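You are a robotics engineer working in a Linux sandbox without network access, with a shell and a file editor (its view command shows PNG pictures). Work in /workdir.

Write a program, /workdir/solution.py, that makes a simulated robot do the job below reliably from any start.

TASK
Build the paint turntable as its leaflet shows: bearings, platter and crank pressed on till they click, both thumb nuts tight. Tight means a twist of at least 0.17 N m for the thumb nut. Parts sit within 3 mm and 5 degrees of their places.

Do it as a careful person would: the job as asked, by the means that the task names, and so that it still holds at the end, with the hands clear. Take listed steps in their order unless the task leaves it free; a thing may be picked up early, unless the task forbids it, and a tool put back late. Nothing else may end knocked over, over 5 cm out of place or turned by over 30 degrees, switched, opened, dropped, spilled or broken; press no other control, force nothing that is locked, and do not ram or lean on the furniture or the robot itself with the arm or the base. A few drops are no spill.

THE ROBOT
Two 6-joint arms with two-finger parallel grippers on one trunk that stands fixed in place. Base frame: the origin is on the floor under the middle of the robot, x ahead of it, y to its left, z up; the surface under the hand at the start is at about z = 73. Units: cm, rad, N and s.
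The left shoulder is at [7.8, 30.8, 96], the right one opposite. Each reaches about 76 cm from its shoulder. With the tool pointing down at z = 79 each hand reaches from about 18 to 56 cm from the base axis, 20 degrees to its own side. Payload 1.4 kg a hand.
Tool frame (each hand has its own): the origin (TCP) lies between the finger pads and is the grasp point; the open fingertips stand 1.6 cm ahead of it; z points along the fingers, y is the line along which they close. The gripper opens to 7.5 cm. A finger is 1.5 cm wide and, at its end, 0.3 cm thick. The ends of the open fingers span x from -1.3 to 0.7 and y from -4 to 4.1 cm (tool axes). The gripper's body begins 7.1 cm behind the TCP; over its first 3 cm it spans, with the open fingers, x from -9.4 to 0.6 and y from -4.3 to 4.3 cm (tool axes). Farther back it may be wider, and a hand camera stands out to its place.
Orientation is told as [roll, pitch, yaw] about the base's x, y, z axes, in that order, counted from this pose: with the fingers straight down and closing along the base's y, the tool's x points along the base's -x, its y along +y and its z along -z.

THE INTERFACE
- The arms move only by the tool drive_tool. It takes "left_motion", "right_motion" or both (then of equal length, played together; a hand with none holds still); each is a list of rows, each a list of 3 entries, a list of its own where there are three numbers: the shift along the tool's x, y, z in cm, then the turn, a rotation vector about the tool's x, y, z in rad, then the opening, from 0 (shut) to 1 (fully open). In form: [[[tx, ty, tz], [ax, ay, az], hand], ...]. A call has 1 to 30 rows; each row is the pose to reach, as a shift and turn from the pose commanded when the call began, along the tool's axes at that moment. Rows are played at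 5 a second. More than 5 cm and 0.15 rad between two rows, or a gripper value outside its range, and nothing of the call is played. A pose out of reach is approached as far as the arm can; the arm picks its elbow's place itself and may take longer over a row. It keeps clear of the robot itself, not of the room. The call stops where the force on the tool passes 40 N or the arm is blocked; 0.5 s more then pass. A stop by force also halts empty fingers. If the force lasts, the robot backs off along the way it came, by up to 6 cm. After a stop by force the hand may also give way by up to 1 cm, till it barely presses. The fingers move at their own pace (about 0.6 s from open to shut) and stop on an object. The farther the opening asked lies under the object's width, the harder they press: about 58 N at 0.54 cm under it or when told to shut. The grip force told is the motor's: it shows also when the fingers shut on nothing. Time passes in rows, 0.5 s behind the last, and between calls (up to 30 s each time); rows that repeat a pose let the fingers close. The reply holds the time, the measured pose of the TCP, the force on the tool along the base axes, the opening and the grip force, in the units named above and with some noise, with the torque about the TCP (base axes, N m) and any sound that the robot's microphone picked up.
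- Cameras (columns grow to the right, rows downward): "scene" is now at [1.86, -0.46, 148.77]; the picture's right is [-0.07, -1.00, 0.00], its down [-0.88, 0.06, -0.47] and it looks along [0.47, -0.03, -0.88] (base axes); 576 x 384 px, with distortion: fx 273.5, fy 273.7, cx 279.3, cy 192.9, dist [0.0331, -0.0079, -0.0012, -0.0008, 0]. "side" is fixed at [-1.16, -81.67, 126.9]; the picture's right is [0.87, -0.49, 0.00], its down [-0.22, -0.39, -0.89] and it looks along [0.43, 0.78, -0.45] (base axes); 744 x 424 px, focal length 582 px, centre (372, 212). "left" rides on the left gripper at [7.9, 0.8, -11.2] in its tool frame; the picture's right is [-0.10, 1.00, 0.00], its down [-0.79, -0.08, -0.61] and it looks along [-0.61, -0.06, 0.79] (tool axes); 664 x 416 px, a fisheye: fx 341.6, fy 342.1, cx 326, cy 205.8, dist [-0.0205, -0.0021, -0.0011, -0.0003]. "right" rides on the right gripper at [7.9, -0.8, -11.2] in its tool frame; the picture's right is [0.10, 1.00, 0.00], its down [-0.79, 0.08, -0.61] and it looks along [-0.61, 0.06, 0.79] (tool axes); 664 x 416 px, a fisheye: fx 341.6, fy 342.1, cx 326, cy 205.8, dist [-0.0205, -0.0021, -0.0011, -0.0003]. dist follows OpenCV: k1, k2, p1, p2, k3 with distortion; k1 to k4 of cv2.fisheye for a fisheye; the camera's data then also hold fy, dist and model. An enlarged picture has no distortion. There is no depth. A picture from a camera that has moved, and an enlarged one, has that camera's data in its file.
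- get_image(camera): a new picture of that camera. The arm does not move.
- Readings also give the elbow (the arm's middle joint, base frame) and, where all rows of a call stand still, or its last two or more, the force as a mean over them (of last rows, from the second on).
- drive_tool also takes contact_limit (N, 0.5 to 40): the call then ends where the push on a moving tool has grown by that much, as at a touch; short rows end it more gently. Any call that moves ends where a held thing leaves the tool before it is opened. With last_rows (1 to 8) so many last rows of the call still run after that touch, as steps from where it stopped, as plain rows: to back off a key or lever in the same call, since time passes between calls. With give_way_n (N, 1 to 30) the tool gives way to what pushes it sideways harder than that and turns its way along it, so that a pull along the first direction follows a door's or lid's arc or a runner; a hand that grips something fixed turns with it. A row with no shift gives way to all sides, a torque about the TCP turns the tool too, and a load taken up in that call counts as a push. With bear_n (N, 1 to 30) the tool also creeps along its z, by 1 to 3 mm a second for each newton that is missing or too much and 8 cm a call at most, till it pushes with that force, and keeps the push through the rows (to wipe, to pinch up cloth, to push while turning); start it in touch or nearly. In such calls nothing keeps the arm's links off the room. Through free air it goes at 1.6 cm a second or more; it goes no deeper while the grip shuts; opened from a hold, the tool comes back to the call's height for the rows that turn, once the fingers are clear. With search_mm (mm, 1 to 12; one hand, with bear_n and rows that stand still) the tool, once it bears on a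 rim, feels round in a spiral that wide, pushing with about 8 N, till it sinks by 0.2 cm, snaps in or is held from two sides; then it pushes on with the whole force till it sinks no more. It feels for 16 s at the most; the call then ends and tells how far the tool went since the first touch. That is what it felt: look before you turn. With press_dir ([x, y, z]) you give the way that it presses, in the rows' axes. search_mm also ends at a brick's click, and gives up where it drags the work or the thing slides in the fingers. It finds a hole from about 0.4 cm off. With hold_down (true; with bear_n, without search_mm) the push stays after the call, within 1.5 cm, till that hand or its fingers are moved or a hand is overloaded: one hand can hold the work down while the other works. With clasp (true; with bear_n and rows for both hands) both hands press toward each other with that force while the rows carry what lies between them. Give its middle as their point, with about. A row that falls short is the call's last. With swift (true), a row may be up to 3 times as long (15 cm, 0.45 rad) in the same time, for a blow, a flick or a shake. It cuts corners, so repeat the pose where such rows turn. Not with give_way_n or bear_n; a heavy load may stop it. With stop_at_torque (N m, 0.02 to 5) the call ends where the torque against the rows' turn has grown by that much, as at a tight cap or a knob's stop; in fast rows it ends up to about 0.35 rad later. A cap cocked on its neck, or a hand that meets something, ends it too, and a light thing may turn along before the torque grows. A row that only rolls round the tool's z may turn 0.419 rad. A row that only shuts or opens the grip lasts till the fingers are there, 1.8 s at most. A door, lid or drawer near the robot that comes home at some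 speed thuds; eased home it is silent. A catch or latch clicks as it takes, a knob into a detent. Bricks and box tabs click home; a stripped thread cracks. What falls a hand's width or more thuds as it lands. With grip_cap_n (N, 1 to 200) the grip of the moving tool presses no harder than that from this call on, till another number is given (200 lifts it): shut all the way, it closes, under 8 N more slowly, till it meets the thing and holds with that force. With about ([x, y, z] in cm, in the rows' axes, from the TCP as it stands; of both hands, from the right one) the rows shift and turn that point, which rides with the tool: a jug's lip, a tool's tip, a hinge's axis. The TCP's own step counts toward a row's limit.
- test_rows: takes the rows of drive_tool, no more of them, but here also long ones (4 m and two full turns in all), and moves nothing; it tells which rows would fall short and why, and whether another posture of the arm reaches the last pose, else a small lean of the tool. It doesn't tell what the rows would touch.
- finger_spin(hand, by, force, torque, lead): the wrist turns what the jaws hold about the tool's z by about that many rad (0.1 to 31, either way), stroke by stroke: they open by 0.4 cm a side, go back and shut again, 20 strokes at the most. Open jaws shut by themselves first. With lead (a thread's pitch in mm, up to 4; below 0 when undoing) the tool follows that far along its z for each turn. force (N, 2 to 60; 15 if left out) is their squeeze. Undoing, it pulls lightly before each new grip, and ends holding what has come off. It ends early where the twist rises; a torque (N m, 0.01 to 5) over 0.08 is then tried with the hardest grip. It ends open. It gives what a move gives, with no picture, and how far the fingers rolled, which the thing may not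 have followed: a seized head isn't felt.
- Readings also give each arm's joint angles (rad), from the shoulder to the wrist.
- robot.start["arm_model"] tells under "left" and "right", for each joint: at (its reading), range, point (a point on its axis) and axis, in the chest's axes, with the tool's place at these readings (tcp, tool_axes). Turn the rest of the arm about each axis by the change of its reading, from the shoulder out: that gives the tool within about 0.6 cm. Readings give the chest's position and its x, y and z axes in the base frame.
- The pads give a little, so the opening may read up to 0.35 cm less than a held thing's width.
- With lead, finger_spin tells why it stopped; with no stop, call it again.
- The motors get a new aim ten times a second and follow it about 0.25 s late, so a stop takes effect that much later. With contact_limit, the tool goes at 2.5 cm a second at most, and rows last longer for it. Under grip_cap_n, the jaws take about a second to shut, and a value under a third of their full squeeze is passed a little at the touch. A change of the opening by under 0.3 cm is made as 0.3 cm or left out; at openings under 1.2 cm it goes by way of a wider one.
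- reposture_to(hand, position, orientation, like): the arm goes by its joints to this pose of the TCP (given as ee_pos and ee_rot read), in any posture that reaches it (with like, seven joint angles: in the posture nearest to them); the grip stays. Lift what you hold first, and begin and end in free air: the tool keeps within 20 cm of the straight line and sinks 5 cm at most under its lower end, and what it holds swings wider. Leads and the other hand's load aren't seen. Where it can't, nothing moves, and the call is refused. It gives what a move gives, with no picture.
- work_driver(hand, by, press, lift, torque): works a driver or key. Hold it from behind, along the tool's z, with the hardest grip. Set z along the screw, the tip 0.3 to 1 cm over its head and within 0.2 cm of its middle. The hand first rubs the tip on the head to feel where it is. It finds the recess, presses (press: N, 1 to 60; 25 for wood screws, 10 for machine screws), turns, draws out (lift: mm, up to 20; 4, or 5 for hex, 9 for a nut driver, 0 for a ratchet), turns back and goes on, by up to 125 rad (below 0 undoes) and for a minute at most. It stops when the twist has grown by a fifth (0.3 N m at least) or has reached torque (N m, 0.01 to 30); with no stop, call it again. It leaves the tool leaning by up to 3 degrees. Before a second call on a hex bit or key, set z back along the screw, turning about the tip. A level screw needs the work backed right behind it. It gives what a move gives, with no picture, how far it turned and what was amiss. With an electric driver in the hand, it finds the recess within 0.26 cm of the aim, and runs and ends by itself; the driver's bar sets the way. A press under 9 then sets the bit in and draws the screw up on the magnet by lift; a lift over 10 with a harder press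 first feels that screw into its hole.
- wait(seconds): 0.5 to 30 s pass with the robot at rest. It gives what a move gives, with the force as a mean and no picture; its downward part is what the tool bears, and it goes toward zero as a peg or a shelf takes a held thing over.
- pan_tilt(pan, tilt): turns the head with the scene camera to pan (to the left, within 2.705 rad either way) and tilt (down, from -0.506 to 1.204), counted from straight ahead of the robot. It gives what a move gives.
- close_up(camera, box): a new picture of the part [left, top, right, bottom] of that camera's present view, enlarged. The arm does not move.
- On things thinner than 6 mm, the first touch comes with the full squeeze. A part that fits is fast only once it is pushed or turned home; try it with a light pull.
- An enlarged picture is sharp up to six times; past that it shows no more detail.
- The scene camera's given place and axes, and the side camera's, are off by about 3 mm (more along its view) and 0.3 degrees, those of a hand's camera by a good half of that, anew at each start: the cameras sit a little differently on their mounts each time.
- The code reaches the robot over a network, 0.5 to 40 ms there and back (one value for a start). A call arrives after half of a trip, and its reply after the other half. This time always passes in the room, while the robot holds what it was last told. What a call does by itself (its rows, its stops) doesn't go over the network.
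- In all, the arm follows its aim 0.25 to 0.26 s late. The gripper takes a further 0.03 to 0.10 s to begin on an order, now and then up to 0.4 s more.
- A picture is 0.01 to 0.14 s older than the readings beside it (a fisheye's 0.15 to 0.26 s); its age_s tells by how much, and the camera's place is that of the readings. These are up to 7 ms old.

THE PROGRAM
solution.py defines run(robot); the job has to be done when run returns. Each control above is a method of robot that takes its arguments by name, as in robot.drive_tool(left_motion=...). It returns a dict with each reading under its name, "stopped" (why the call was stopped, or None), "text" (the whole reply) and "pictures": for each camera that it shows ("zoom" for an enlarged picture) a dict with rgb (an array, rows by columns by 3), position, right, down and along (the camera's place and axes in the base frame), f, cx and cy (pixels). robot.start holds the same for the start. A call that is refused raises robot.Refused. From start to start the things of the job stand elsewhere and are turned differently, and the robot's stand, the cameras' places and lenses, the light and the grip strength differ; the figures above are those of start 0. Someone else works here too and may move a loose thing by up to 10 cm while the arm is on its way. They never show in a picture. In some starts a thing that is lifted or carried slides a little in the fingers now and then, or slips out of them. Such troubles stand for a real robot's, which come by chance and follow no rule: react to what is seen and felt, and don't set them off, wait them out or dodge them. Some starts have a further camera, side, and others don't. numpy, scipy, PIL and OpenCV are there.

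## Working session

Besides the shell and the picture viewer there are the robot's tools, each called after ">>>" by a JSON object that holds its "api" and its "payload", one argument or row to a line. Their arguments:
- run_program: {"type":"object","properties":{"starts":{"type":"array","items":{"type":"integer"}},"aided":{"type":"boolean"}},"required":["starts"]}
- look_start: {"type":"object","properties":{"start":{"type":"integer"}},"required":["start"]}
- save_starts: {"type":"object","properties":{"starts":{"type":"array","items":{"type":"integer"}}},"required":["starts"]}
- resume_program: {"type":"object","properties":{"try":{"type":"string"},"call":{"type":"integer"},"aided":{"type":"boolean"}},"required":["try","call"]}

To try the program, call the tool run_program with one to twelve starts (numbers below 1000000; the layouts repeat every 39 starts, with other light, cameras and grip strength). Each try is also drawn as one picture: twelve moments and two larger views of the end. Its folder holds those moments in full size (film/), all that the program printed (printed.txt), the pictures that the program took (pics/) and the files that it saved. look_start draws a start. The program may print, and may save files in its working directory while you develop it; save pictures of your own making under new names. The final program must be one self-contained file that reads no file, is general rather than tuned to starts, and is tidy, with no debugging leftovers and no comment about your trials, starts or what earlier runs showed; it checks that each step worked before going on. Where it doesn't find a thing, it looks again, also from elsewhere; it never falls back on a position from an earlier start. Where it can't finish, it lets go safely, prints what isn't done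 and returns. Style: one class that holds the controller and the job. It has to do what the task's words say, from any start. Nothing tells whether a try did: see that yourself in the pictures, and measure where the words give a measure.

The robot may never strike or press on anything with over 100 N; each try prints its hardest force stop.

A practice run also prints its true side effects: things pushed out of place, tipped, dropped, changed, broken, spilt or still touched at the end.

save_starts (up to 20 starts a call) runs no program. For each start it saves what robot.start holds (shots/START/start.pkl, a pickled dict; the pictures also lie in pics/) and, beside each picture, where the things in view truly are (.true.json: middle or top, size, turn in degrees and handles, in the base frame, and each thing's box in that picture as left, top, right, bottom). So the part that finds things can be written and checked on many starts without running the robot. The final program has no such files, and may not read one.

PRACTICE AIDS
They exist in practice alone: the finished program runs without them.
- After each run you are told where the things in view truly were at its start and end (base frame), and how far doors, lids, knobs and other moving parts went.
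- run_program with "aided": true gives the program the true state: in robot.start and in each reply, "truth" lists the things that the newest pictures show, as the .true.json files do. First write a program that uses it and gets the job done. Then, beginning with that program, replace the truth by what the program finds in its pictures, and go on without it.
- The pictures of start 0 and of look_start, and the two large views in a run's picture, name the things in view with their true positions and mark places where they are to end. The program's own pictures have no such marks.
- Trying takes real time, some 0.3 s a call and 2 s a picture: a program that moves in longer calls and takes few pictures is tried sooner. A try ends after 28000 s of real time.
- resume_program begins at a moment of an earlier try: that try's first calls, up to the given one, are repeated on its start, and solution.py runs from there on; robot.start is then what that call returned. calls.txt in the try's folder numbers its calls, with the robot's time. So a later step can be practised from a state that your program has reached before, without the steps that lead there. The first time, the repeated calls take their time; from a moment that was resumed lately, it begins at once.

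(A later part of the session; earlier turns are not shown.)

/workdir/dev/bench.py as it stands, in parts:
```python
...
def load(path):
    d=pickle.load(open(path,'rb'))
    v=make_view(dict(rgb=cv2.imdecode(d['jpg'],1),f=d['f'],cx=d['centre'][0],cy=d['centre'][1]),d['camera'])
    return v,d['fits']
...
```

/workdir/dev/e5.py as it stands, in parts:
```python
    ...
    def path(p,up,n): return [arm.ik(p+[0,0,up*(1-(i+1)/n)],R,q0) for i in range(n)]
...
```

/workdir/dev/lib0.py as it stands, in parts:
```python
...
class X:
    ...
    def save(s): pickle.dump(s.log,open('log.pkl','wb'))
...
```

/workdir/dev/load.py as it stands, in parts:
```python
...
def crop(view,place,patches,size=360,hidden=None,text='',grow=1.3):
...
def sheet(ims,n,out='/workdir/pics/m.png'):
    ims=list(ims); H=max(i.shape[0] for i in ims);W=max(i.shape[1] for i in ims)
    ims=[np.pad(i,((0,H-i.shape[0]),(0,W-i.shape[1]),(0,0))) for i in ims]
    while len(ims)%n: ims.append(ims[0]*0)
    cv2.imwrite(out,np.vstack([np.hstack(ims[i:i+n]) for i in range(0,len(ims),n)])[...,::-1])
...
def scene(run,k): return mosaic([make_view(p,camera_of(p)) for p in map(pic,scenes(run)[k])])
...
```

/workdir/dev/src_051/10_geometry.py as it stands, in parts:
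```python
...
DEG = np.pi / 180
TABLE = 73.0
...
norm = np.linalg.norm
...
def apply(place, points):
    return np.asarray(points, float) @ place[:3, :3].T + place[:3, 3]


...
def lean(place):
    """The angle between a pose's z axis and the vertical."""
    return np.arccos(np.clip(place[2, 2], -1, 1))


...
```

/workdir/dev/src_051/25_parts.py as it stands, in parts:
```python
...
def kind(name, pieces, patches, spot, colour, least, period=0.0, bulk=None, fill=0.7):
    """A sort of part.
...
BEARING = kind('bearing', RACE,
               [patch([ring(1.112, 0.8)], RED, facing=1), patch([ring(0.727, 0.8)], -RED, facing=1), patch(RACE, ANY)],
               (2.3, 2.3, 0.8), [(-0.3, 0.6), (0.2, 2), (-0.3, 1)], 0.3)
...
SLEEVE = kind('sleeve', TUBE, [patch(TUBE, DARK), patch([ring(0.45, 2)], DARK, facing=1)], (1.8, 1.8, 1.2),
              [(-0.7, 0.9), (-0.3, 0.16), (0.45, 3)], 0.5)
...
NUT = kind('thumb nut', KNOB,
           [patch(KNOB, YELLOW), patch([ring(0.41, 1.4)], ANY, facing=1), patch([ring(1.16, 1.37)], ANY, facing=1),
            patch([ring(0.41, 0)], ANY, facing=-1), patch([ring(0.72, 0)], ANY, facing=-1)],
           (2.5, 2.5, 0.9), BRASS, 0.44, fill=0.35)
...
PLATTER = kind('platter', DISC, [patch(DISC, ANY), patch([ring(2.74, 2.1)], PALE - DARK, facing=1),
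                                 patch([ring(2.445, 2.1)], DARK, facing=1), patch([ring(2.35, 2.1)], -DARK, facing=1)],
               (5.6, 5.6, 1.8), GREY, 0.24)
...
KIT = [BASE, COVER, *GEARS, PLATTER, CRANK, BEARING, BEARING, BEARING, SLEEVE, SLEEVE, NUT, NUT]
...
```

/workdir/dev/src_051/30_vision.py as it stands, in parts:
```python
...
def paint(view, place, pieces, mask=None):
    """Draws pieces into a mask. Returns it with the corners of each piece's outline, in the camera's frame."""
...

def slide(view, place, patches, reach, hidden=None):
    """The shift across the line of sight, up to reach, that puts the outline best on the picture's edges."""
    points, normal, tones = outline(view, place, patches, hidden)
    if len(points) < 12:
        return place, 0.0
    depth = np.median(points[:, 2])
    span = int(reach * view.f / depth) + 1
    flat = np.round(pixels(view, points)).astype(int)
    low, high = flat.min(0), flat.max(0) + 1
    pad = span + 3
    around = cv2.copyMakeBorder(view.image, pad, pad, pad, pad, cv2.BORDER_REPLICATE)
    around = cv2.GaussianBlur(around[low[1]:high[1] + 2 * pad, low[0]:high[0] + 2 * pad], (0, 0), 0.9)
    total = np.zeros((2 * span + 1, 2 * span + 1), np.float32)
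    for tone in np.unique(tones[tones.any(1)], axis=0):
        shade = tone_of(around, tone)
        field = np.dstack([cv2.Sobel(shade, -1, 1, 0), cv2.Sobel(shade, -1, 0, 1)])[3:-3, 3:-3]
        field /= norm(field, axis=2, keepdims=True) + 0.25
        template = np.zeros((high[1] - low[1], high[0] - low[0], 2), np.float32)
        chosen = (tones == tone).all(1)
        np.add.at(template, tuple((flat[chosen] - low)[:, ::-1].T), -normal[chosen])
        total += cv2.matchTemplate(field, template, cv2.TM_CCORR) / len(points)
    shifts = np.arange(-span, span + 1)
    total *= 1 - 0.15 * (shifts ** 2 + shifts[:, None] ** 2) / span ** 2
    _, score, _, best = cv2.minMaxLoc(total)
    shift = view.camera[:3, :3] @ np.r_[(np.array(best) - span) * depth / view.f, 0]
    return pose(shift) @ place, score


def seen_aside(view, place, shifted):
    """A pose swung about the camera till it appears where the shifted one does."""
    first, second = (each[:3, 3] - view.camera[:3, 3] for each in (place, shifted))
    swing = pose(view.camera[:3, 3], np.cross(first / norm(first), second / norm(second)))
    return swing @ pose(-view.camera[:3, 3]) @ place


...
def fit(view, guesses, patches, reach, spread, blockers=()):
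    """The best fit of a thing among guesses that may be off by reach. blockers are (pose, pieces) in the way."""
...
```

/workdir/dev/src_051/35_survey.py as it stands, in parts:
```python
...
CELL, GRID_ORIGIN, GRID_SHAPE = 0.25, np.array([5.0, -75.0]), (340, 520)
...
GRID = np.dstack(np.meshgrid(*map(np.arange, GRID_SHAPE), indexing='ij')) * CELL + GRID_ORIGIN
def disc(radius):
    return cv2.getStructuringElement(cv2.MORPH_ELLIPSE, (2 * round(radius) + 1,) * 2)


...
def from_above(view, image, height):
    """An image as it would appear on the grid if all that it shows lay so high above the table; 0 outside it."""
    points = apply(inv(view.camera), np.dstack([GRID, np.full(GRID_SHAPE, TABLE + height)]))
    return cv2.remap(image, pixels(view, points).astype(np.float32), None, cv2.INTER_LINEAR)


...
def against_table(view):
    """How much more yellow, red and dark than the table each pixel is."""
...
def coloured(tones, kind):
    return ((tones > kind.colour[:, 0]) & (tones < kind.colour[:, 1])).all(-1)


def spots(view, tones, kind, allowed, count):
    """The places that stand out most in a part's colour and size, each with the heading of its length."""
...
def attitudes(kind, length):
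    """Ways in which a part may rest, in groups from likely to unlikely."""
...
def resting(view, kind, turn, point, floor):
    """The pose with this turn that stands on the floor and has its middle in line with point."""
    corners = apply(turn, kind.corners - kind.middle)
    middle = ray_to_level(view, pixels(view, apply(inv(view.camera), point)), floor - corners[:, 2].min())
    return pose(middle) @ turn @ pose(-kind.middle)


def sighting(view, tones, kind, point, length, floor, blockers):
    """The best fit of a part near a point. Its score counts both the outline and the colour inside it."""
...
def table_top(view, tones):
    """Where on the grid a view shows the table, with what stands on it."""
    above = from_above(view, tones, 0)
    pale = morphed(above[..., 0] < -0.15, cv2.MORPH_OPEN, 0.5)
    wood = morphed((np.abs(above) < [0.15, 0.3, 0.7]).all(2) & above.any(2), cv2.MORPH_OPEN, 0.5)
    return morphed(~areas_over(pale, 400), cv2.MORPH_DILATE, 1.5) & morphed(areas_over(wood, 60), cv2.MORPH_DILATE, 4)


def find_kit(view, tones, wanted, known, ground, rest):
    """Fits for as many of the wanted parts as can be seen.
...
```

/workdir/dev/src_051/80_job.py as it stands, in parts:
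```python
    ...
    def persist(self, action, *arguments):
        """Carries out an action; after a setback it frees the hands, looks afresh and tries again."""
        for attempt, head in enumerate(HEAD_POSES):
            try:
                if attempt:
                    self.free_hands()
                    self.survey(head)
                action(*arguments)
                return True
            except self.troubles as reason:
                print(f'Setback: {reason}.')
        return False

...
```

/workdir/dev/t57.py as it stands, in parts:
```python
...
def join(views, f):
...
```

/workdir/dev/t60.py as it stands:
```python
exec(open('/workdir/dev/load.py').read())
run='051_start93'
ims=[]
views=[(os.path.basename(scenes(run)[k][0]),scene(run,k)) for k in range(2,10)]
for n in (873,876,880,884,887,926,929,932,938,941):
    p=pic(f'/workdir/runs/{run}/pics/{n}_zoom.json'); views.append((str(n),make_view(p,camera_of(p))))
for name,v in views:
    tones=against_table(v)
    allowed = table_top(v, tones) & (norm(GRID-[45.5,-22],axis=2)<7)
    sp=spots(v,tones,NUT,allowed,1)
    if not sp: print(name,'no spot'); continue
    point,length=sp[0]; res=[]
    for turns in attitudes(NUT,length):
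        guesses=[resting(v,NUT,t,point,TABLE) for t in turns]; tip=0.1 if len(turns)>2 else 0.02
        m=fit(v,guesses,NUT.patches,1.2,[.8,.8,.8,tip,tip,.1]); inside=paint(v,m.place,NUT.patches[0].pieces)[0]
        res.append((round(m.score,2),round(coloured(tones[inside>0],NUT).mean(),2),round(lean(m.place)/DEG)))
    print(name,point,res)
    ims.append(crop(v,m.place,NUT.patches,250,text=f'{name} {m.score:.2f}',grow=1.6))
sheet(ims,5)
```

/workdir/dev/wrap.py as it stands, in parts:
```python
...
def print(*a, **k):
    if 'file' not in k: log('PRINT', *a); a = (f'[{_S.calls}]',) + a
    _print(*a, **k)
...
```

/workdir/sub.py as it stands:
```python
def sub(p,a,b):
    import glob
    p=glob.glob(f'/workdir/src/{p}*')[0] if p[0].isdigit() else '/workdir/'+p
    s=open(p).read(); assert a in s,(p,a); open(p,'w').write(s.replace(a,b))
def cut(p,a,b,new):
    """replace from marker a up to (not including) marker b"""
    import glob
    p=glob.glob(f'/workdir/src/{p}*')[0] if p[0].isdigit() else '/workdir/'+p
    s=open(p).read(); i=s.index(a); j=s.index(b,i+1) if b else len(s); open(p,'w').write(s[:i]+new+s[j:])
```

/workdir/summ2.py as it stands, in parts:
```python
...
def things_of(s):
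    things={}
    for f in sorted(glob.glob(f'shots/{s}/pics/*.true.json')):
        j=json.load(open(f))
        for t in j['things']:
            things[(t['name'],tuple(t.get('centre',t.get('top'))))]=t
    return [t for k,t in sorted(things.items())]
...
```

View /workdir/pics/m.png

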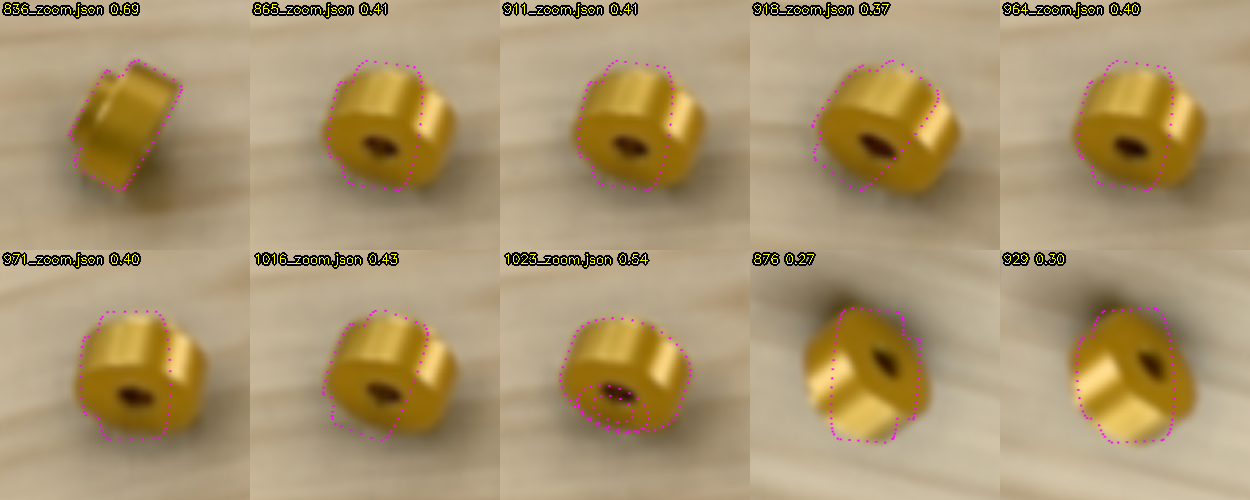

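```bash
cd /workdir && cat dev/t59.py; cat dev/t57.py | head -50; cat dev/x8.py; for r in 040 041 042 043 044 045; do grep -H "Setback" runs/${r}_start*/printed.txt | sed 's/runs\///; s/\/printed.txt//; s/Setback: //; s/; the commanded.*//' | cut -c1-130; done
```

```text
exec(open('/workdir/dev/t57.py').read())
old={'np':np}; exec(''.join(open(f'dev/src_045/{n}').read() for n in ('10_geometry.py','20_shapes.py','25_parts.py','30_vision.py')),old)
def report(s,b):
    T=truth_of(s); out=[]
    for p in [b.base]*bool(b.base)+b.parts:
        m=apply(p.place,p.kind.middle); n=NAMES.get(p.kind.name,p.kind.name)
        out.append(min(norm(np.array(t['centre'][:2])-m[:2]) for t in T if t['name']==n))
    return 'n%d mean %.2f max %.1f miss %s'%(len(out),np.mean(out),max(out),','.join(k.name for k in b.missing()))
def found(v):
    b=Builder(SimpleNamespace(start=st,Refused=Exception)); b.collect(v,against_table(v)); return b
if sys.argv[1]=='head':
  for run in sorted(glob.glob('runs/044_start*')+glob.glob('runs/045_start*'))[int(sys.argv[2])::2]:
    run=run[5:]; s=int(run.split('start')[1])
    if s==109: print(s,washed_out(scene(run,0))); continue
    v=scene(run,0)
    print(s,washed_out(v),'| new',report(s,found(v)),'| old',report(s,found(old['mosaic']([pic(f) for f in scenes(run)[0]]))),flush=True)
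else:
  for s in (21,60,99,138,177,109,35,0,3,12,7,26):
    tag=sys.argv[1]
    if not os.path.exists(f'runs/049_start{s}/{tag}.pkl'): continue
    v=mosaic([make_view(dec(p),p['camera']) for p in pickle.load(open(f'runs/049_start{s}/{tag}.pkl','rb'))]); b=found(v)
    print(tag,s,v.image.shape,report(s,b),'base',b.base and b.base.place[:2,3],b.base and round(heading(b.base.place)/DEG,1),[(t['centre'][:2],t['yaw']) for t in truth_of(s) if 'base' in t['name']],flush=True)
__name__='x'
exec(open('/workdir/dev/t56.py').read())
def join(views, f):
    first = SimpleNamespace(camera=views[len(views) // 2].camera, f=f, centre=np.zeros(2))
    def marks(view):
        return pixels(view, apply(inv(view.camera), ring(10, TABLE, 45, corners=4))).astype(np.float32)
    warps = [cv2.getPerspectiveTransform(marks(view), marks(first)) for view in views]
    corners = np.vstack([cv2.perspectiveTransform(np.array([[[0, 0], [1, 0], [0, 1], [1, 1.0]]]) * view.image.shape[1::-1], warp)[0] for view, warp in zip(views, warps)])
    low, high = np.clip([corners.min(0), corners.max(0)], -1.4 * f, 1.4 * f)
    size = tuple(int(extent) for extent in high - low)
    total = np.zeros(size[::-1] + (4,), np.float32)
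    for view, warp in zip(views, warps):
        rows, columns = (np.minimum(np.arange(n), np.arange(n)[::-1]) for n in view.image.shape[:2])
        tile = cv2.warpPerspective(np.dstack([view.image, np.outer(rows, columns).astype(np.float32)]), np.c_[np.eye(3, 2), np.r_[-low, 1]] @ warp, size)
        total = np.where(tile[..., 3:] > total[..., 3:], tile, total)
    return SimpleNamespace(image=np.ascontiguousarray(total[..., :3]), camera=first.camera, f=f, centre=-low)
st=pickle.load(open('shots/0/start.pkl','rb'))
NAMES={'base':'turntable base','bearing':'ball bearing','sleeve':'spacer sleeve','cover':'clear cover','platter':'white platter','crank':'red crank'}
def truth_of(s):
    return things_of(s%39)
def report(s,b):
    T=truth_of(s); T=list(T.values()) if isinstance(T,dict) else T
    out=[]
    for p in [b.base]*bool(b.base)+b.parts:
        m=apply(p.place,p.kind.middle); n=NAMES.get(p.kind.name,p.kind.name)
        d=min(norm(np.array(t['centre'][:2])-m[:2]) for t in T if t['name']==n)
        out.append('%s %.1f/%.2f'%(p.kind.name[:4],d,p.score))
    return ' '.join(out)+'  MISSING '+','.join(k.name for k in b.missing())
if sys.argv[0].endswith('t57.py'):
  for tag in sys.argv[1].split(','):
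    for s in map(int,sys.argv[2:]):
        if not os.path.exists(f'runs/049_start{s}/{tag}.pkl'): continue
        v,ps=pano(s,tag); t0=time.time()
        b=Builder(SimpleNamespace(start=st,Refused=Exception))
        b.collect(v,against_table(v))
        print(tag,s,'%.0fs'%(time.time()-t0),report(s,b),flush=True)
# full job, or the drop experiment on the starts named in DROPS
DROPS = {6: 'nut2 sleeve1 green1 cover0 bearing1 blue1 crank0 nut1', 8: 'platter2 yellow1 nut1 green2 sleeve1 cover0 crank0 bearing1',
         9: 'blue2 sleeve1 nut2 platter1 yellow2 cover0 crank1 nut0', 11: 'cover1 nut2 green1 platter2 bearing1 sleeve0 blue0 crank2'}
def which(robot):
    for s in DROPS:
        st = pickle.load(open(f'/workdir/shots/{s}/start.pkl', 'rb'))
        if norm(np.array(st['left_ee_pos']) - robot.start['left_ee_pos']) + norm(np.array(st['right_ee_pos']) - robot.start['right_ee_pos']) < .3: return s
RNG = np.random.default_rng(1)
def release(b, arm, tilt, gap):
    part = arm.held; kind = part.kind; h = b.heights(); ob = widened(h)
    room = cv2.distanceTransform((np.maximum(h, ~b.bare) == 0).astype(np.uint8), cv2.DIST_L2, 5) * CELL
    spots = GRID[::6, ::6][((room > 3.5) & (np.abs(GRID - [42, -5]) < [22, 40]).all(2))[::6, ::6]]
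    tools, backs = [], []
    for sp in spots:
        br = np.arctan2(*(sp - arm.points[0, :2])[::-1])
        for d in (-.6, -.3, 0, .3, .6):
            t = tool_pose((*sp, 0), br + d, tilt) @ pose(-PAD); t[2, 3] += TABLE + gap - apply(t @ arm.grip, kind.corners)[:, 2].min()
            tools.append(t); backs.append(tool_pose((*sp, TABLE + 1.3), br + d, -18 * DEG) @ pose(-PAD))
    tools = off_table(tools, 7)
    around = room[cell_of(carried(tools, apply(arm.grip, skin(kind.bulk, 1.5))))].min(1)
    c = rate(arm, tools, 7, ob)[0] + np.minimum(rate(arm, np.array(backs), 7, ob)[0], 20) + 10 * np.exp(-around / 2) + 3 * RNG.random(len(tools))
    t = tools[c.argmin()]; log('RELEASE cost', c.min())
    b.hover(arm, t, 3); b.glide(arm, t, 5); b.let_go(arm); b.relax(arm, 7, 2); b.rise(arm, speed=6); b.survey()
def tip_over(b, part):
    kind = part.kind; best = None
    if kind in (COVER, CRANK):
        groups = standing_grips(part) + lying_grips(part)
    else:
        radii = norm(kind.corners[:, :2], axis=1); mid = apply(part.place, (0, 0, kind.corners[radii > radii.max() - 0.02, 2].mean())); z = part.place[:3, 2]
        heads = np.arange(24) * 15 * DEG if lean(part.place) < .5 else [np.arctan2(z[1], z[0]), np.arctan2(z[1], z[0]) + np.pi]
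        tools = np.array([tool_pose(mid, hd, t * DEG) @ pose(.2 * UP - PAD) for hd in heads for t in (-26, -20, -14, -8)])
        groups = [(tools, 2 * radii.max(), opening_for(2 * radii.max()), 0)]
    for tools, w, o, _ in groups:
        tools = off_table(tools, o)
        after = np.arccos((tool_pose((0, 0, 0), 0, 57 * DEG) @ inv(tools) @ part.place)[:, 2, 2])
        for arm in b.arms:
            c = rate(arm, tools, o, b.obstacles(part))[0] - 15 * after
            if best is None or c.min() < best.c: best = SimpleNamespace(c=c.min(), cost=50, arm=arm, part=part, tool=tools[c.argmin()], width=w, opening=o)
    if np.isinf(best.c) or not b.pick(best): raise Setback('cannot tip')
    release(b, best.arm, 57 * DEG, .4)
def experiment(b, s):
    b.persist(b.prepare)
    for item in DROPS[s].split():
        step = [st for st in b.steps if item[:-1] in st.kind.name][0]; kind = step.kind; b.step = step; log('=========', item)
        def show(tag): log('STATE', item, tag, [(p.place[:3, 3], round(lean(p.place) / DEG), round(getattr(p, 'score', 0), 2)) for p in b.loose(kind)]); print(tag, item, [round(lean(p.place) / DEG) for p in b.loose(kind)])
        try:
            plan = min((b.plan(p) for p in b.loose(kind)), key=lambda p: p.cost)
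            if not b.pick(plan): raise Setback('replan')
            others = [p.place[:3, 3] for p in b.loose(kind) if p is not plan.part]
            if item[-1] == '0': release(b, plan.arm, upright_tilt(plan.arm.grip).clip(-.2, .6) + .25, 5)
            else:
                release(b, plan.arm, upright_tilt(plan.arm.grip).clip(-.4, .75), .1)
                for _ in range(int(item[-1])):
                    tip_over(b, max(b.loose(kind), key=lambda p: min([norm(p.place[:3, 3] - o) for o in others] + [99]))); show('tipped')
        except Exception as e: log('SETUP FAILED', repr(e)); b.persist(b.free_hands); b.survey(); others = []
        show('dropped')
        def recover():
            hide = [p for p in b.loose(kind) if any(norm(p.place[:3, 3] - o) < 1.5 for o in others)]
            loose = Builder.loose
            b.loose = lambda *k: [p for p in loose(b, *k) if not (k == (kind,) and any(norm(p.place[:3, 3] - o) < 1.5 for o in others))]
            try: arm = b.fetch(step)
            finally: del b.loose
            log('GOT', item, 'clarity', arm.clarity, 'tilt', upright_tilt(arm.grip) / DEG); b.put_down(arm); b.survey()
        global HEAD_POSES
        HEAD_POSES = HEAD_POSES[:4]
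        print('recovered' if b.persist(recover) else 'FAILED', item); b.persist(b.free_hands)
    b.park(b.arms)
def run(robot):
    t0 = time.time()
    try:
        b = Builder(_Robot(robot)); s = which(robot)
        experiment(b, s) if s else b.build()
    except Exception: log(traceback.format_exc()); raise
    finally: log('real', round(time.time() - t0), 'cpu', round(time.process_time()), 'rss', __import__('resource').getrusage(0).ru_maxrss // 1000)
040_start15:[475] the thumb nut is not where it was.
040_start17:[111] the bearing does not sit at its place.
040_start17:[284] the bearing is not where it was.
040_start23:[417] the green gear is not where it was.
040_start23:[571] the sleeve does not sit at its place.
040_start23:[594] the sleeve is out of reach.
040_start23:[604] the sleeve is not where it was.
040_start23:[616] the sleeve is out of reach.
040_start23:[623] the sleeve is out of reach.
040_start23:[630] the sleeve is out of reach.
040_start23:[637] the sleeve is out of reach.
040_start23:[652] the sleeve is not where it was.
040_start23:[664] the sleeve is out of reach.
040_start23:[671] the sleeve is out of reach.
040_start24:[335] the fingers miss the green gear.
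041_start25:[661] the sleeve does not go on.
041_start27:[173] the fingers miss the blue gear.
041_start30:[152] the bearing is not where it was.
041_start32:[42] the right camera does not find the base.
041_start32:[907] the right arm stopped: out of reach.
041_start33:[21] the left arm stopped: out of reach.
041_start33:[51] the left arm stopped: out of reach.
041_start33:[82] the left arm stopped: out of reach.
041_start33:[112] the left arm stopped: out of reach.
041_start33:[142] the left arm stopped: out of reach.
041_start33:[172] the left arm stopped: out of reach.
041_start33:[203] the left arm stopped: out of reach.
041_start33:[233] the left arm stopped: out of reach.
041_start33:[264] the left arm stopped: out of reach.
041_start33:[295] the left arm stopped: out of reach.
041_start45:[139] the right arm stopped: out of reach.
041_start45:[152] the left arm stopped: out of reach.
041_start47:[267] the green gear is not where it was.
042_start38:[615] the thumb nut is not where it was.
042_start41:[839] the platter is not where it was.
042_start41:[1046] the platter does not go on.
042_start43:[429] the sleeve is not where it was.
042_start60:[327] the green gear is not where it was.
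042_start60:[936] the crank is not where it was.
042_start65:[267] the green gear is not where it was.
042_start65:[283] the green gear is not where it was.
042_start72:[377] the sleeve is not where it was.
042_start84:[166] the right arm stopped: out of reach.
043_start40:[810] the left arm stopped: stopped in row 7 (left hand): the arm was blocked
043_start40:[866] the left arm stopped: stopped in row 7 (left hand): the arm was blocked
043_start44:[497] the thumb nut is not where it was.
043_start44:[835] the platter is not where it was.
043_start44:[851] the platter is not where it was.
043_start46:[377] the sleeve is not where it was.
043_start49:[301] the green gear is not where it was.
043_start49:[379] the green gear is not where it was.
043_start49:[400] the green gear is not where it was.
043_start49:[455] no green gear is in sight.
043_start49:[505] no green gear is in sight.
043_start49:[557] no green gear is in sight.
043_start49:[611] no green gear is in sight.
043_start49:[665] no green gear is in sight.
043_start49:[717] no green gear is in sight.
043_start49:[768] no green gear is in sight.
043_start51:[45] the bearing is not where it was.
043_start51:[935] the right arm stopped: stopped in row 5 (right hand): the force on the tool passed its limit at 40 N (the readin
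043_start52:[787] the platter is not where it was.
043_start54:[367] the sleeve is not where it was.
043_start56:[141] the bearing is not where it was.
043_start59:[415] the right arm stopped: stopped in row 6 (right hand): the held thing left the tool
043_start59:[474] the right arm stopped: stopped in row 6 (right hand): the held thing left the tool
044_start61:[489] the right arm stopped: stopped in row 6 (right hand): the held thing left the tool
044_start61:[968] the crank is not where it was.
044_start61:[987] something is in the fingers' way.
044_start64:[900] the platter does not go on.
044_start66:[89] the bearing is not where it was.
044_start68:[416] the right arm stopped: stopped in row 6 (right hand): the held thing left the tool
044_start86:[355] the sleeve is not where it was.
044_start87:[138] the bearing is not where it was.
044_start88:[51] the bearing is not where it was.
044_start92:[222] the blue gear is not where it was.
044_start92:[246] the fingers miss the blue gear.
044_start94:[1209] the crank does not go on.
044_start94:[1440] the crank does not go on.
044_start94:[1643] the crank does not go on.
045_start109:[9] the base is not in sight.
045_start109:[16] the base is not in sight.
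045_start109:[23] the base is not in sight.
045_start109:[30] the base is not in sight.
045_start109:[37] the base is not in sight.
045_start109:[44] the base is not in sight.
045_start109:[51] the base is not in sight.
045_start109:[58] the base is not in sight.
045_start109:[65] the base is not in sight.
045_start109:[72] the base is not in sight.
045_start115:[1117] the crank is not where it was.
045_start69:[337] the sleeve is not where it was.
045_start71:[638] the thumb nut is not where it was.
045_start80:[342] the sleeve is not where it was.
045_start81:[495] the fingers miss the green gear.
045_start81:[574] the green gear is not where it was.
045_start99:[292] the green gear is not where it was.
045_start99:[309] the green gear is not where it was.
045_start99:[369] no green gear is in sight.
045_start99:[423] no green gear is in sight.
045_start99:[474] no green gear is in sight.
045_start99:[524] no green gear is in sight.
045_start99:[575] no green gear is in sight.
045_start99:[627] no green gear is in sight.
045_start99:[676] no green gear is in sight.
045_start99:[727] no green gear is in sight.
```

```bash
cd /workdir && cat > _e.py <<'EOF'
from sub import *
sub('30', """        total += cv2.matchTemplate(field, template, cv2.TM_CCORR) / len(points)
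""", """        total += cv2.matchTemplate(field, template, cv2.TM_CCORR) / tones.any(1).sum()
""")
EOF
python _e.py && python dev/t60.py 2>&1 | sed 's/np.float64//g' | grep -v "no spot"; cat dev/t35.py | head -40; cat dev/t22.py
```

```text
836_zoom.json [ 39.75 -24.75  73.9 ] [(0.31, (0.8), 0), (0.29, (0.8), 180), (0.69, (0.98), 92)]
865_zoom.json [ 45.25 -22.75  73.9 ] [(0.4, (0.88), 0), (0.43, (0.9), 180), (0.6, (0.96), 88)]
911_zoom.json [ 45.25 -22.75  73.9 ] [(0.4, (0.88), 0), (0.43, (0.9), 180), (0.6, (0.96), 88)]
918_zoom.json [ 45.   -22.75  73.9 ] [(0.4, (0.88), 0), (0.41, (0.89), 180), (0.6, (0.95), 89)]
964_zoom.json [ 45.25 -22.75  73.9 ] [(0.39, (0.89), 0), (0.43, (0.88), 180), (0.62, (0.96), 88)]
971_zoom.json [ 45.25 -22.75  73.9 ] [(0.38, (0.88), 0), (0.43, (0.88), 180), (0.6, (0.95), 89)]
1016_zoom.json [ 45.25 -22.75  73.9 ] [(0.4, (0.89), 0), (0.43, (0.89), 180), (0.6, (0.96), 89)]
1023_zoom.json [ 45.   -22.75  73.9 ] [(0.4, (0.88), 0), (0.42, (0.89), 180), (0.6, (0.96), 89)]
876 [ 43.5  -22.25  73.9 ] [(0.31, (0.87), 0), (0.28, (0.88), 180), (0.53, (0.96), 87)]
929 [ 43.5  -22.25  73.9 ] [(0.31, (0.86), 0), (0.28, (0.86), 180), (0.56, (0.95), 86)]
# survey scores over all recorded first scenes
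exec(open('/workdir/dev/load.py').read())
NAME={'base':'turntable base','cover':'clear cover','bearing':'ball bearing','sleeve':'spacer sleeve','platter':'white platter','crank':'red crank'}
S={}
jobs=[(s,lambda s=s:mosaic([dec(p) for p in rec_of(s)['tiles']])) for s in list(range(13))+[21]]+[(int(r.split('start')[1]),lambda r=r:scene(os.path.basename(r),0)) for r in sorted(glob.glob('/workdir/runs/'+sys.argv[1]))]
for s,get in jobs[int(sys.argv[2])::int(sys.argv[3])]:
    v=get(); t0=time.time(); c=against_table(v); T=things_of(s%39);  o=f'{s}:'
    found=find_kit(v,c,KIT,[],np.zeros(GRID_SHAPE),1.2)
    for m in found:
            k=m.kind;tt=[t for t in T if t['name']==NAME.get(k.name,k.name)]
            p=apply(m.place,k.middle); t=min(tt,key=lambda t:norm(p[:2]-t['centre'][:2])); d=norm(p[:2]-t['centre'][:2])
            ok=d<1.3 and abs(lean(m.place)/DEG-t['tilt'])<8 and (k not in(BASE,COVER) or abs(wrap(heading(m.place)-t['yaw']*DEG))<.05)
            S.setdefault(k.name,[]).append(m.score)
            o+='' if ok and m.score>k.least+.05 else f' {k.name[:2]}{m.score*100:.0f}'+('' if ok else 'X' if d>3 else f"?({d:.1f},{lean(m.place)/DEG:.0f}/{t['tilt']},y{wrap(heading(m.place)-t['yaw']*DEG)/DEG:.0f})")
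    print(o,len(found),f'{time.time()-t0:.0f}s',flush=True)
for k in S: print(k,np.percentile(S[k],[0,10,50]))
exec(open('/workdir/dev/bench.py').read())
name=sys.argv[1]; ims=[]
R=[]
t0=time.time()
for tag,v,f,k,n in cases(sys.argv[2],[name],int(sys.argv[3])):
    m=refit(v,f,k); pat=k.patches if k else f['patches']
    d=norm(apply(m.place,k.middle if k else [0,0,0])-apply(f['place'],k.middle if k else [0,0,0]))
    R.append((m.score,f['score'],d,crop(v,m.place,pat,300,text=f"{tag} r{f['reach']}\n{f['score']:.2f}->{m.score:.2f} lean {lean(m.place)/DEG:.1f} d{d*10:.1f}")))
a=np.array([r[:3] for r in R]); print(name,len(R),'new',np.percentile(a[:,0],[0,2,10,50,90]),'old',np.percentile(a[:,1],[0,2,10,50,90]),'d mm',10*np.percentile(a[:,2],[50,90,98,100]),'t',(time.time()-t0)/len(R))
R.sort(key=lambda r:r[0]); Q=sorted(R[10:],key=lambda r:-r[2])
sheet([r[3] for r in R[:10]+Q[:5]],5)
```

View /workdir/pics/m.png

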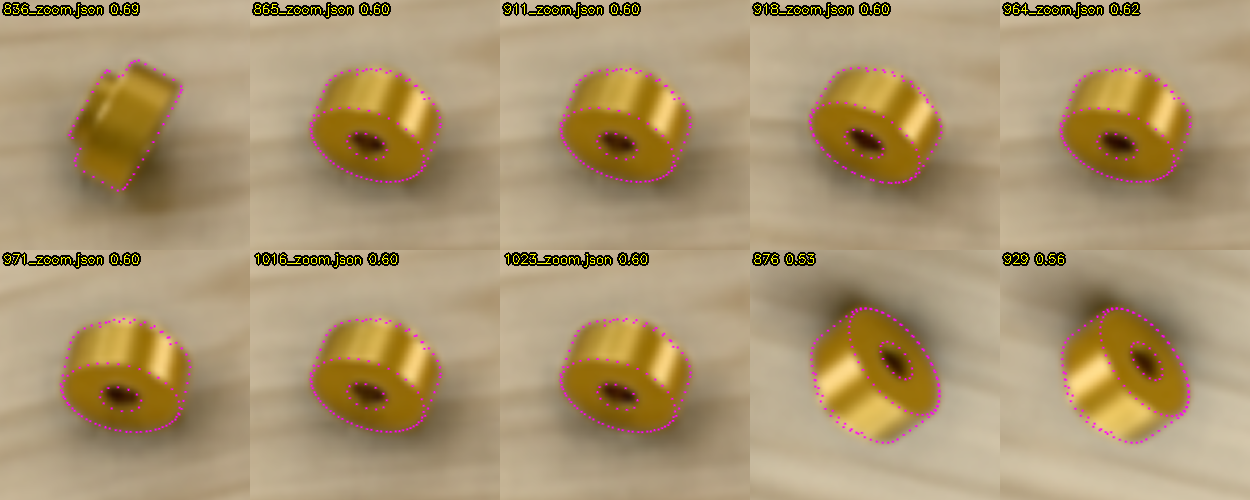

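```bash
cd /workdir && cat > dev/t61.py <<'EOF'
# true and false survey scores, with the present slide() and that of src_051
exec(open('/workdir/dev/load.py').read())
import re
src=open('/workdir/dev/src_051/30_vision.py').read(); new_slide=slide
exec(src[src.index('def slide('):src.index('def seen_aside')]); old_slide=slide
NAME={'base':'turntable base','cover':'clear cover','bearing':'ball bearing','sleeve':'spacer sleeve','platter':'white platter','crank':'red crank'}
runs=[os.path.basename(r) for r in sorted(glob.glob('/workdir/runs/04[45]_start*')+glob.glob('/workdir/runs/051_start*')) if '109' not in r][int(sys.argv[1])::2]
for run in runs:
    s=int(run.split('start')[1]); v=scene(run,0); tones=against_table(v); T=things_of(s%39); line=f'{s}:'
    for tag,slide in (('old',old_slide),('new',new_slide)):
        found=find_kit(v,tones,KIT,[],np.zeros(GRID_SHAPE),1.2); bad=[]
        for m in found:
            k=m.kind; p=apply(m.place,k.middle); t=min([t for t in T if t['name']==NAME.get(k.name,k.name)],key=lambda t:norm(p[:2]-t['centre'][:2]))
            if norm(p[:2]-t['centre'][:2])>1.5 or abs(lean(m.place)/DEG-t['tilt'])>8: bad.append('%s(%.1f,%d/%d)'%(k.name[:3],norm(p[:2]-t['centre'][:2]),lean(m.place)/DEG,t['tilt']))
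        known=[(m.place,m.kind.pieces) for m in found]
        allowed = table_top(v, tones) & (np.abs(GRID - [46, -5]) < [31, 55]).all(2)
        hidden=np.zeros(tones.shape[:2],np.uint8)
        for pl,pc in known: paint(v,pl,pc,hidden)
        tt=tones*(1-cv2.dilate(hidden,disc(2))[...,None]); o=[]
        for k in (NUT,SLEEVE,BEARING):
            o.append(max([sighting(v,tones,k,p,l,TABLE,known).score for p,l in spots(v,tt,k,allowed,6)]+[0]))
        line+=f' | {tag} n{len(found)} {" ".join(bad)} false {np.array(o)}'
    print(line,flush=True)
EOF
(timeout 560 python dev/t61.py 0 > dev/a.txt 2>&1 & timeout 560 python dev/t61.py 1 > dev/b.txt 2>&1; wait); cat dev/a.txt dev/b.txt
```

```text
106: | old n14  false [0.37 0.41 0.08] | new n14  false [0.4  0.41 0.08]
63: | old n14  false [0.35 0.46 0.07] | new n14  false [0.37 0.46 0.07]
66: | old n14  false [0.33 0.37 0.08] | new n14  false [0.38 0.37 0.08]
86: | old n14  false [0.33 0.47 0.07] | new n14  false [0.34 0.47 0.07]
88: | old n14  false [0.33 0.39 0.08] | new n14  false [0.35 0.39 0.08]
92: | old n14  false [0.41 0.44 0.08] | new n14  false [0.41 0.44 0.08]
103: | old n14 yel(0.6,12/0) pla(1.0,179/0) false [0.4  0.41 0.1 ] | new n14 yel(0.6,12/0) pla(1.0,179/0) false [0.4  0.41 0.1 ]
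133: | old n13  false [0.34 0.45 0.08] | new n13  false [0.36 0.45 0.08]
71: | old n14  false [0.37 0.42 0.07] | new n14  false [0.37 0.42 0.07]
79: | old n14  false [0.38 0.39 0.1 ] | new n14  false [0.38 0.39 0.1 ]
81: | old n13  false [0.37 0.38 0.08] | new n13  false [0.37 0.38 0.08]
99: | old n14  false [0.38 0.42 0.07] | new n14  false [0.39 0.42 0.07]
75: | old n14  false [0.33 0.45 0.09] | new n14  false [0.35 0.45 0.09]
83: | old n14  false [0.36 0.38 0.09] | new n14  false [0.32 0.38 0.09]
90: | old n14  false [0.36 0.4  0.05] | new n14  false [0.41 0.4  0.05]
93: | old n14 blu(0.8,10/22) false [0.33 0.46 0.08] | new n14 blu(0.8,10/22) false [0.36 0.46 0.08]
96: | old n14  false [0.38 0.42 0.08] | new n14  false [0.38 0.42 0.08]
98: | old n14  false [0.31 0.38 0.09] | new n14  false [0.32 0.38 0.09]
61: | old n14  false [0.32 0.48 0.08] | new n14  false [0.4  0.48 0.08]
64: | old n14 yel(0.4,12/0) false [0.37 0.41 0.08] | new n14 yel(0.4,12/0) false [0.39 0.41 0.08]
68: | old n14  false [0.34 0.38 0.06] | new n14  false [0.31 0.38 0.06]
87: | old n14  false [0.35 0.5  0.06] | new n14  false [0.35 0.5  0.06]
89: | old n14  false [0.34 0.34 0.07] | new n14  false [0.34 0.34 0.07]
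94: | old n13  false [0.33 0.45 0.09] | new n13  false [0.36 0.45 0.09]
115: | old n14  false [0.35 0.51 0.07] | new n14  false [0.35 0.51 0.07]
69: | old n13  false [0.32 0.43 0.07] | new n13  false [0.4  0.43 0.07]
78: | old n13  false [0.38 0.42 0.08] | new n13  false [0.38 0.42 0.08]
80: | old n14  false [0.33 0.45 0.1 ] | new n14  false [0.37 0.45 0.1 ]
82: | old n13  false [0.36 0.41 0.06] | new n13  false [0.36 0.41 0.06]
100: | old n14  false [0.3  0.46 0.07] | new n14  false [0.31 0.46 0.07]
77: | old n14  false [0.4  0.46 0.07] | new n14  false [0.43 0.46 0.07]
85: | old n14  false [0.39 0.41 0.09] | new n14  false [0.4  0.41 0.09]
91: | old n14 pla(68.2,179/0) false [0.33 0.24 0.07] | new n14 pla(68.2,179/0) false [0.42 0.24 0.07]
95: | old n14  false [0.37 0.4  0.08] | new n14  false [0.35 0.4  0.08]
97: | old n14  false [0.38 0.39 0.06] | new n14  false [0.41 0.39 0.06]
```

```bash
cd /workdir && cat > dev/t62.py <<'EOF'
exec(open('/workdir/dev/load.py').read())
ims=[]
for run in ('051_start91','045_start103'):
    v=scene(run,0); tones=against_table(v)
    found=find_kit(v,tones,KIT[:5],[],np.zeros(GRID_SHAPE),1.2); known=[(m.place,m.kind.pieces) for m in found]
    allowed = table_top(v, tones) & (np.abs(GRID - [46, -5]) < [31, 55]).all(2)
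    hidden=np.zeros(tones.shape[:2],np.uint8)
    for pl,pc in known: paint(v,pl,pc,hidden)
    tt=tones*(1-cv2.dilate(hidden,disc(2))[...,None])
    for point,l in spots(v,tt,PLATTER,allowed,3):
        res=[]
        for turns in attitudes(PLATTER,l):
            guesses=[resting(v,PLATTER,t,point,TABLE) for t in turns]; tip=0.1 if len(turns)>2 else 0.02
            m=fit(v,guesses,PLATTER.patches,1.2,[.8,.8,.8,tip,tip,.1],known); inside=paint(v,m.place,PLATTER.patches[0].pieces)[0]
            res.append((round(m.score,2),float(round(coloured(tones[inside>0],PLATTER).mean(),2)),round(lean(m.place)/DEG)))
        m=sighting(v,tones,PLATTER,point,l,TABLE,known); print(run,point,res,m.score)
        ims.append(crop(v,m.place,PLATTER.patches,300,text=f'{run} {m.score:.2f} lean {lean(m.place)/DEG:.0f}',grow=2))
sheet(ims,3)
v=scene('051_start93',1); tones=against_table(v)
for p,l in spots(v,tones,NUT,norm(GRID-[31,-17],axis=2)<6,1): m=sighting(v,tones,NUT,p,l,TABLE,[]); print('upside down nut',p,m.score,lean(m.place)/DEG)
EOF
python dev/t62.py
```

```text
051_start91 [ 60.75 -48.    74.8 ] [(0.11, 0.86, 0), (0.17, 0.73, 180), (0.17, 0.9, 90)] 0.17250502737996923
051_start91 [63.25 13.25 74.8 ] [(0.1, 0.91, 0), (0.16, 0.89, 180), (0.19, 0.93, 90)] 0.1612501502055935
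051_start91 [ 60.5  -51.75  74.8 ] [(0.15, 0.75, 0), (0.31, 0.76, 180), (0.18, 0.73, 90)] 0.30756358207496287
045_start103 [49.  15.  74.8] [(0.41, 0.89, 1), (0.5, 0.92, 179), (0.33, 0.84, 15)] 0.49576914807263267
045_start103 [ 65.5 -48.   74.8] [(0.11, 0.87, 0), (0.17, 0.85, 180), (0.17, 0.9, 91)] 0.1695711482220083
045_start103 [21.5  -6.75 74.8 ] [(0.07, 0.63, 0), (0.08, 0.65, 180), (0.18, 0.91, 94)] 0.05995434087869056
upside down nut [ 32.   -17.75  73.9 ] 0.5308641547843235 0.17777658014472222
```

View /workdir/pics/m.png

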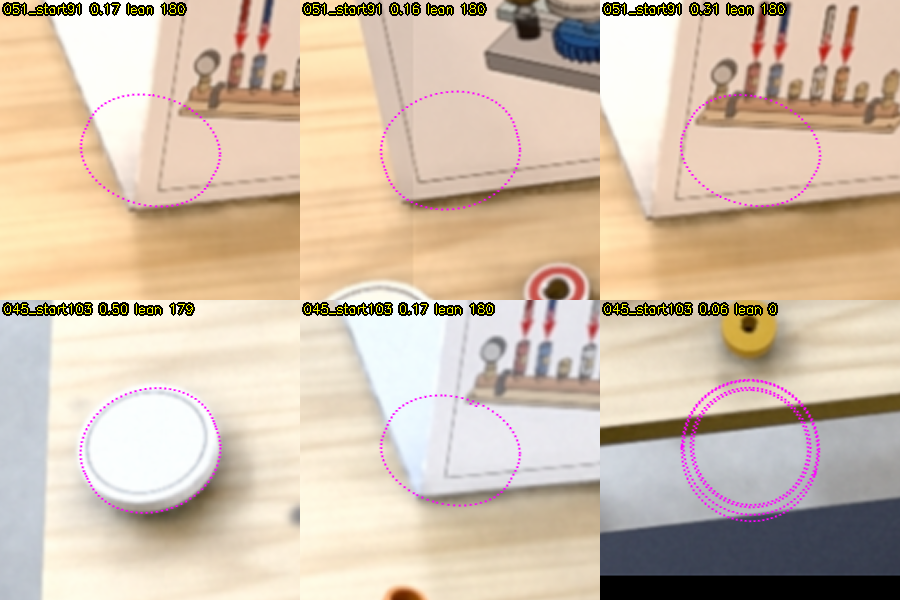

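```bash
cd /workdir && cat > dev/t63.py <<'EOF'
exec(open('/workdir/dev/load.py').read())
runs=[os.path.basename(r) for r in sorted(glob.glob('/workdir/runs/04[0-5]_start*')+glob.glob('/workdir/runs/051_start*'))]
R=[]
for run in runs:
    s=int(run.split('start')[1]); v=scene(run,0); tones=against_table(v); T=things_of(s%39)
    t=[t for t in T if 'platter' in t['name']][0]; b=[t for t in T if 'base' in t['name']][0]
    a=from_above(v,tones,2.1); m=np.median(a[norm(GRID-t['centre'][:2],axis=2)<1.5],0)
    a=from_above(v,tones,1.6); d=GRID-b['centre'][:2]; c,sn=np.cos(b['yaw']*DEG),np.sin(b['yaw']*DEG)
    mb=np.median(a[(np.abs(d@[c,sn])<9)&(np.abs(d@[-sn,c])<2.3)],0)
    R.append((s,*m,*mb))
R=np.array(R); np.save('dev/grey.npy',R)
print(np.percentile(R[:,1:],[0,2,10,50,90,98,100],axis=0)); print(R[np.argsort(R[:,1])[[0,1,2,3,4,-3,-2,-1]]]); print(R[np.argsort(R[:,2])[[0,1,2,-3,-2,-1]]])
EOF
python dev/t63.py; grep -h "STATE platter\|GOT platter" runs/039_start*/log.txt | cut -c1-160; grep -n "platter" runs/045_start103/log.txt | head -5 | cut -c1-170; sed -n 1,60p src/20_shapes.py
```

```text
[[-0.36 -0.22 -0.39 -0.38 -0.16 -0.32]
 [-0.33 -0.14 -0.37 -0.36 -0.15 -0.3 ]
 [-0.32 -0.13 -0.33 -0.35 -0.14 -0.27]
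 [-0.3  -0.12 -0.28 -0.32 -0.12 -0.19]
 [-0.27 -0.11 -0.21 -0.3  -0.11 -0.13]
 [-0.2  -0.08 -0.14 -0.23 -0.09 -0.11]
 [-0.05 -0.   -0.02 -0.05 -0.   -0.02]]
[[ 91.    -0.36  -0.22  -0.26  -0.32  -0.12  -0.15]
 [ 70.    -0.34  -0.14  -0.36  -0.36  -0.14  -0.3 ]
 [ 94.    -0.33  -0.14  -0.36  -0.38  -0.16  -0.32]
 [ 75.    -0.33  -0.14  -0.37  -0.35  -0.14  -0.29]
 [133.    -0.32  -0.13  -0.32  -0.36  -0.15  -0.26]
 [ 77.    -0.21  -0.1   -0.2   -0.28  -0.11  -0.1 ]
 [103.    -0.18  -0.09  -0.15  -0.23  -0.13  -0.12]
 [109.    -0.05  -0.    -0.02  -0.05  -0.    -0.02]]
[[ 91.    -0.36  -0.22  -0.26  -0.32  -0.12  -0.15]
 [ 94.    -0.33  -0.14  -0.36  -0.38  -0.16  -0.32]
 [ 75.    -0.33  -0.14  -0.37  -0.35  -0.14  -0.29]
 [103.    -0.18  -0.09  -0.15  -0.23  -0.13  -0.12]
 [ 85.    -0.22  -0.07  -0.12  -0.22  -0.07  -0.12]
 [109.    -0.05  -0.    -0.02  -0.05  -0.    -0.02]]
[ 804 1182.0] STATE platter2 tipped [(array([ 51.01, -30.7 ,  73.03]), 1, 0.57)]
[ 833 1226.6] STATE platter2 tipped [(array([29.64, -2.81, 73.01]), 1, 0.61)]
[ 833 1226.6] STATE platter2 dropped [(array([29.64, -2.81, 73.01]), 1, 0.61)]
[ 844 1247.4] GOT platter2 clarity 0.617978094796825 tilt 0.10251751385945149
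[  94  138.5] STATE platter2 tipped [(array([31.21,  1.55, 73.01]), 0, 0.63)]
[ 121  181.9] STATE platter2 tipped [(array([29.01, -2.64, 73.01]), 1, 0.63)]
[ 121  181.9] STATE platter2 dropped [(array([29.01, -2.64, 73.01]), 1, 0.63)]
[ 133  203.6] GOT platter2 clarity 0.6303387007043788 tilt 0.02449802346430055
[ 856 1299.4] STATE platter1 tipped [(array([ 40.67, -31.11,  73.02]), 1, 0.57)]
[ 856 1299.4] STATE platter1 dropped [(array([ 40.67, -31.11,  73.02]), 1, 0.57)]
[ 868 1320.7] GOT platter1 clarity 0.6969417513888286 tilt -0.0625930984859137
891:[ 781 1186.2] carry_out(platter)
892:[ 781 1186.2]  fetch(platter)
893:[ 781 1186.2]   set_aside([platter], platter)
894:[ 781 1186.2]    pick(right platter c40.1 w5.6 o7.4 tilt48 at [49.5  15.17 75.15] lean 179)
900:[ 785 1191.3]   pick(left platter c1.8 w5.6 o7.4 tilt16 at [48.99 15.37 73.32] lean 1)


# ---------------------------------------------------------------- shapes

def ring(radius, z, x=0.0, corners=40):
    angles = np.arange(corners) * 2 * np.pi / corners
    return np.c_[x + radius * np.cos(angles), radius * np.sin(angles), np.full(corners, float(z))]


def turned(*profile, x=0.0, corners=40):
    """A convex solid of revolution from (radius, height) pairs."""
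    return np.vstack([ring(radius, z, x, corners) for radius, z in profile])


def block(xs, ys, zs):
    return np.array([[x, y, z] for x in xs for y in ys for z in zs], float)


def skin(pieces, spacing):
    """Points spread over the faces of convex pieces."""
    points = []
    for piece in pieces:
        for triangle in piece[ConvexHull(piece).simplices]:
            count = int(norm(triangle - np.roll(triangle, 1, 0), axis=1).max() / spacing) + 1
            shares = np.array([[i, j, count - i - j] for i in range(count + 1) for j in range(count + 1 - i)])
            points.append(shares @ triangle / count)
    points = np.vstack(pieces + points)
    return points[np.unique(np.round(points / spacing), axis=0, return_index=True)[1]]


def patch(pieces, tone, behind=(), within=(), facing=0):
    """An area of one colour: its pieces, the tone that is higher inside than outside, pieces that may hide it,
    openings through which alone it is seen, and 1 or -1 if it is seen only from above or only from below."""
    return SimpleNamespace(pieces=pieces, tone=tone, behind=list(behind), within=list(within), facing=facing)


BLUE, GREEN, YELLOW = np.array([-1, 0, 1.0]), np.array([-0.5, 1, -0.5]), np.array([0.5, 0.5, -1])
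RED, DARK, PALE, ANY = np.array([1, -1.0, 0]), np.full(3, -0.25), np.array([-0.9, 0.1, 1.1]), np.zeros(3)

FINGER = [np.array([[x, y, z] for x, ys, z in corners for y in ys]) for corners in (
    [(0.62, (0, 0.28), 1.6), (-0.52, (0, 0.28), 1.6), (0.63, (0, 0.77), -1.13), (-2.96, (0.07, 0.55), -1.13)],
    [(0.63, (0, 0.77), -1.13), (-2.96, (0.07, 0.55), -1.13), (0.64, (0.19, 2.42), -5.1), (-5, (0.14, 2.2), -5.1)])]
FINGER_WEB = [np.array([[x, y, z] for x, ys, z in corners for y in ys]) for corners in (
    [(-0.58, (0, 0.28), 1.6), (-2.7, (0.1, 0.5), -0.3), (-5, (0.2, 1.0), -2.3), (-5, (0.2, 2.2), -5.1)],
    [(-5, (0.2, 1.0), -2.3), (-9.9, (0.2, 2.0), -4.1), (-9.9, (0.2, 2.4), -7), (0.6, (0.2, 2.4), -7),
     (0.6, (0.2, 2.4), -5.1)])]
PALM = [block((-10, 0.7), (-4.3, 4.3), (-8.6, -5.9)), turned((3.1, -8.6), (4.2, -28), x=-4.4, corners=12)]
CAMERA = [block((7.3, 10.3), (-2.2, 2.2), (-13.8, -10.8)), block((-1, 8), (-1.3, 1.3), (-12.9, -12))]
PLATFORM_EDGE = np.array([15.2, 89.3])
FINGER_SKIN = np.vstack([skin(FINGER[:1], 0.5), skin(FINGER[1:] + FINGER_WEB, 1.2)])
BODY_SKIN = skin(PALM + CAMERA, 2.0)


def fingers(width):
    return [(piece + [0, width / 2, 0]) * [1, side, 1] for piece in FINGER for side in (1, -1)]


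def hand_points(width):
    finger = FINGER_SKIN + [0, width / 2, 0]
    return np.vstack([finger, finger * [1, -1, 1], BODY_SKIN])
```

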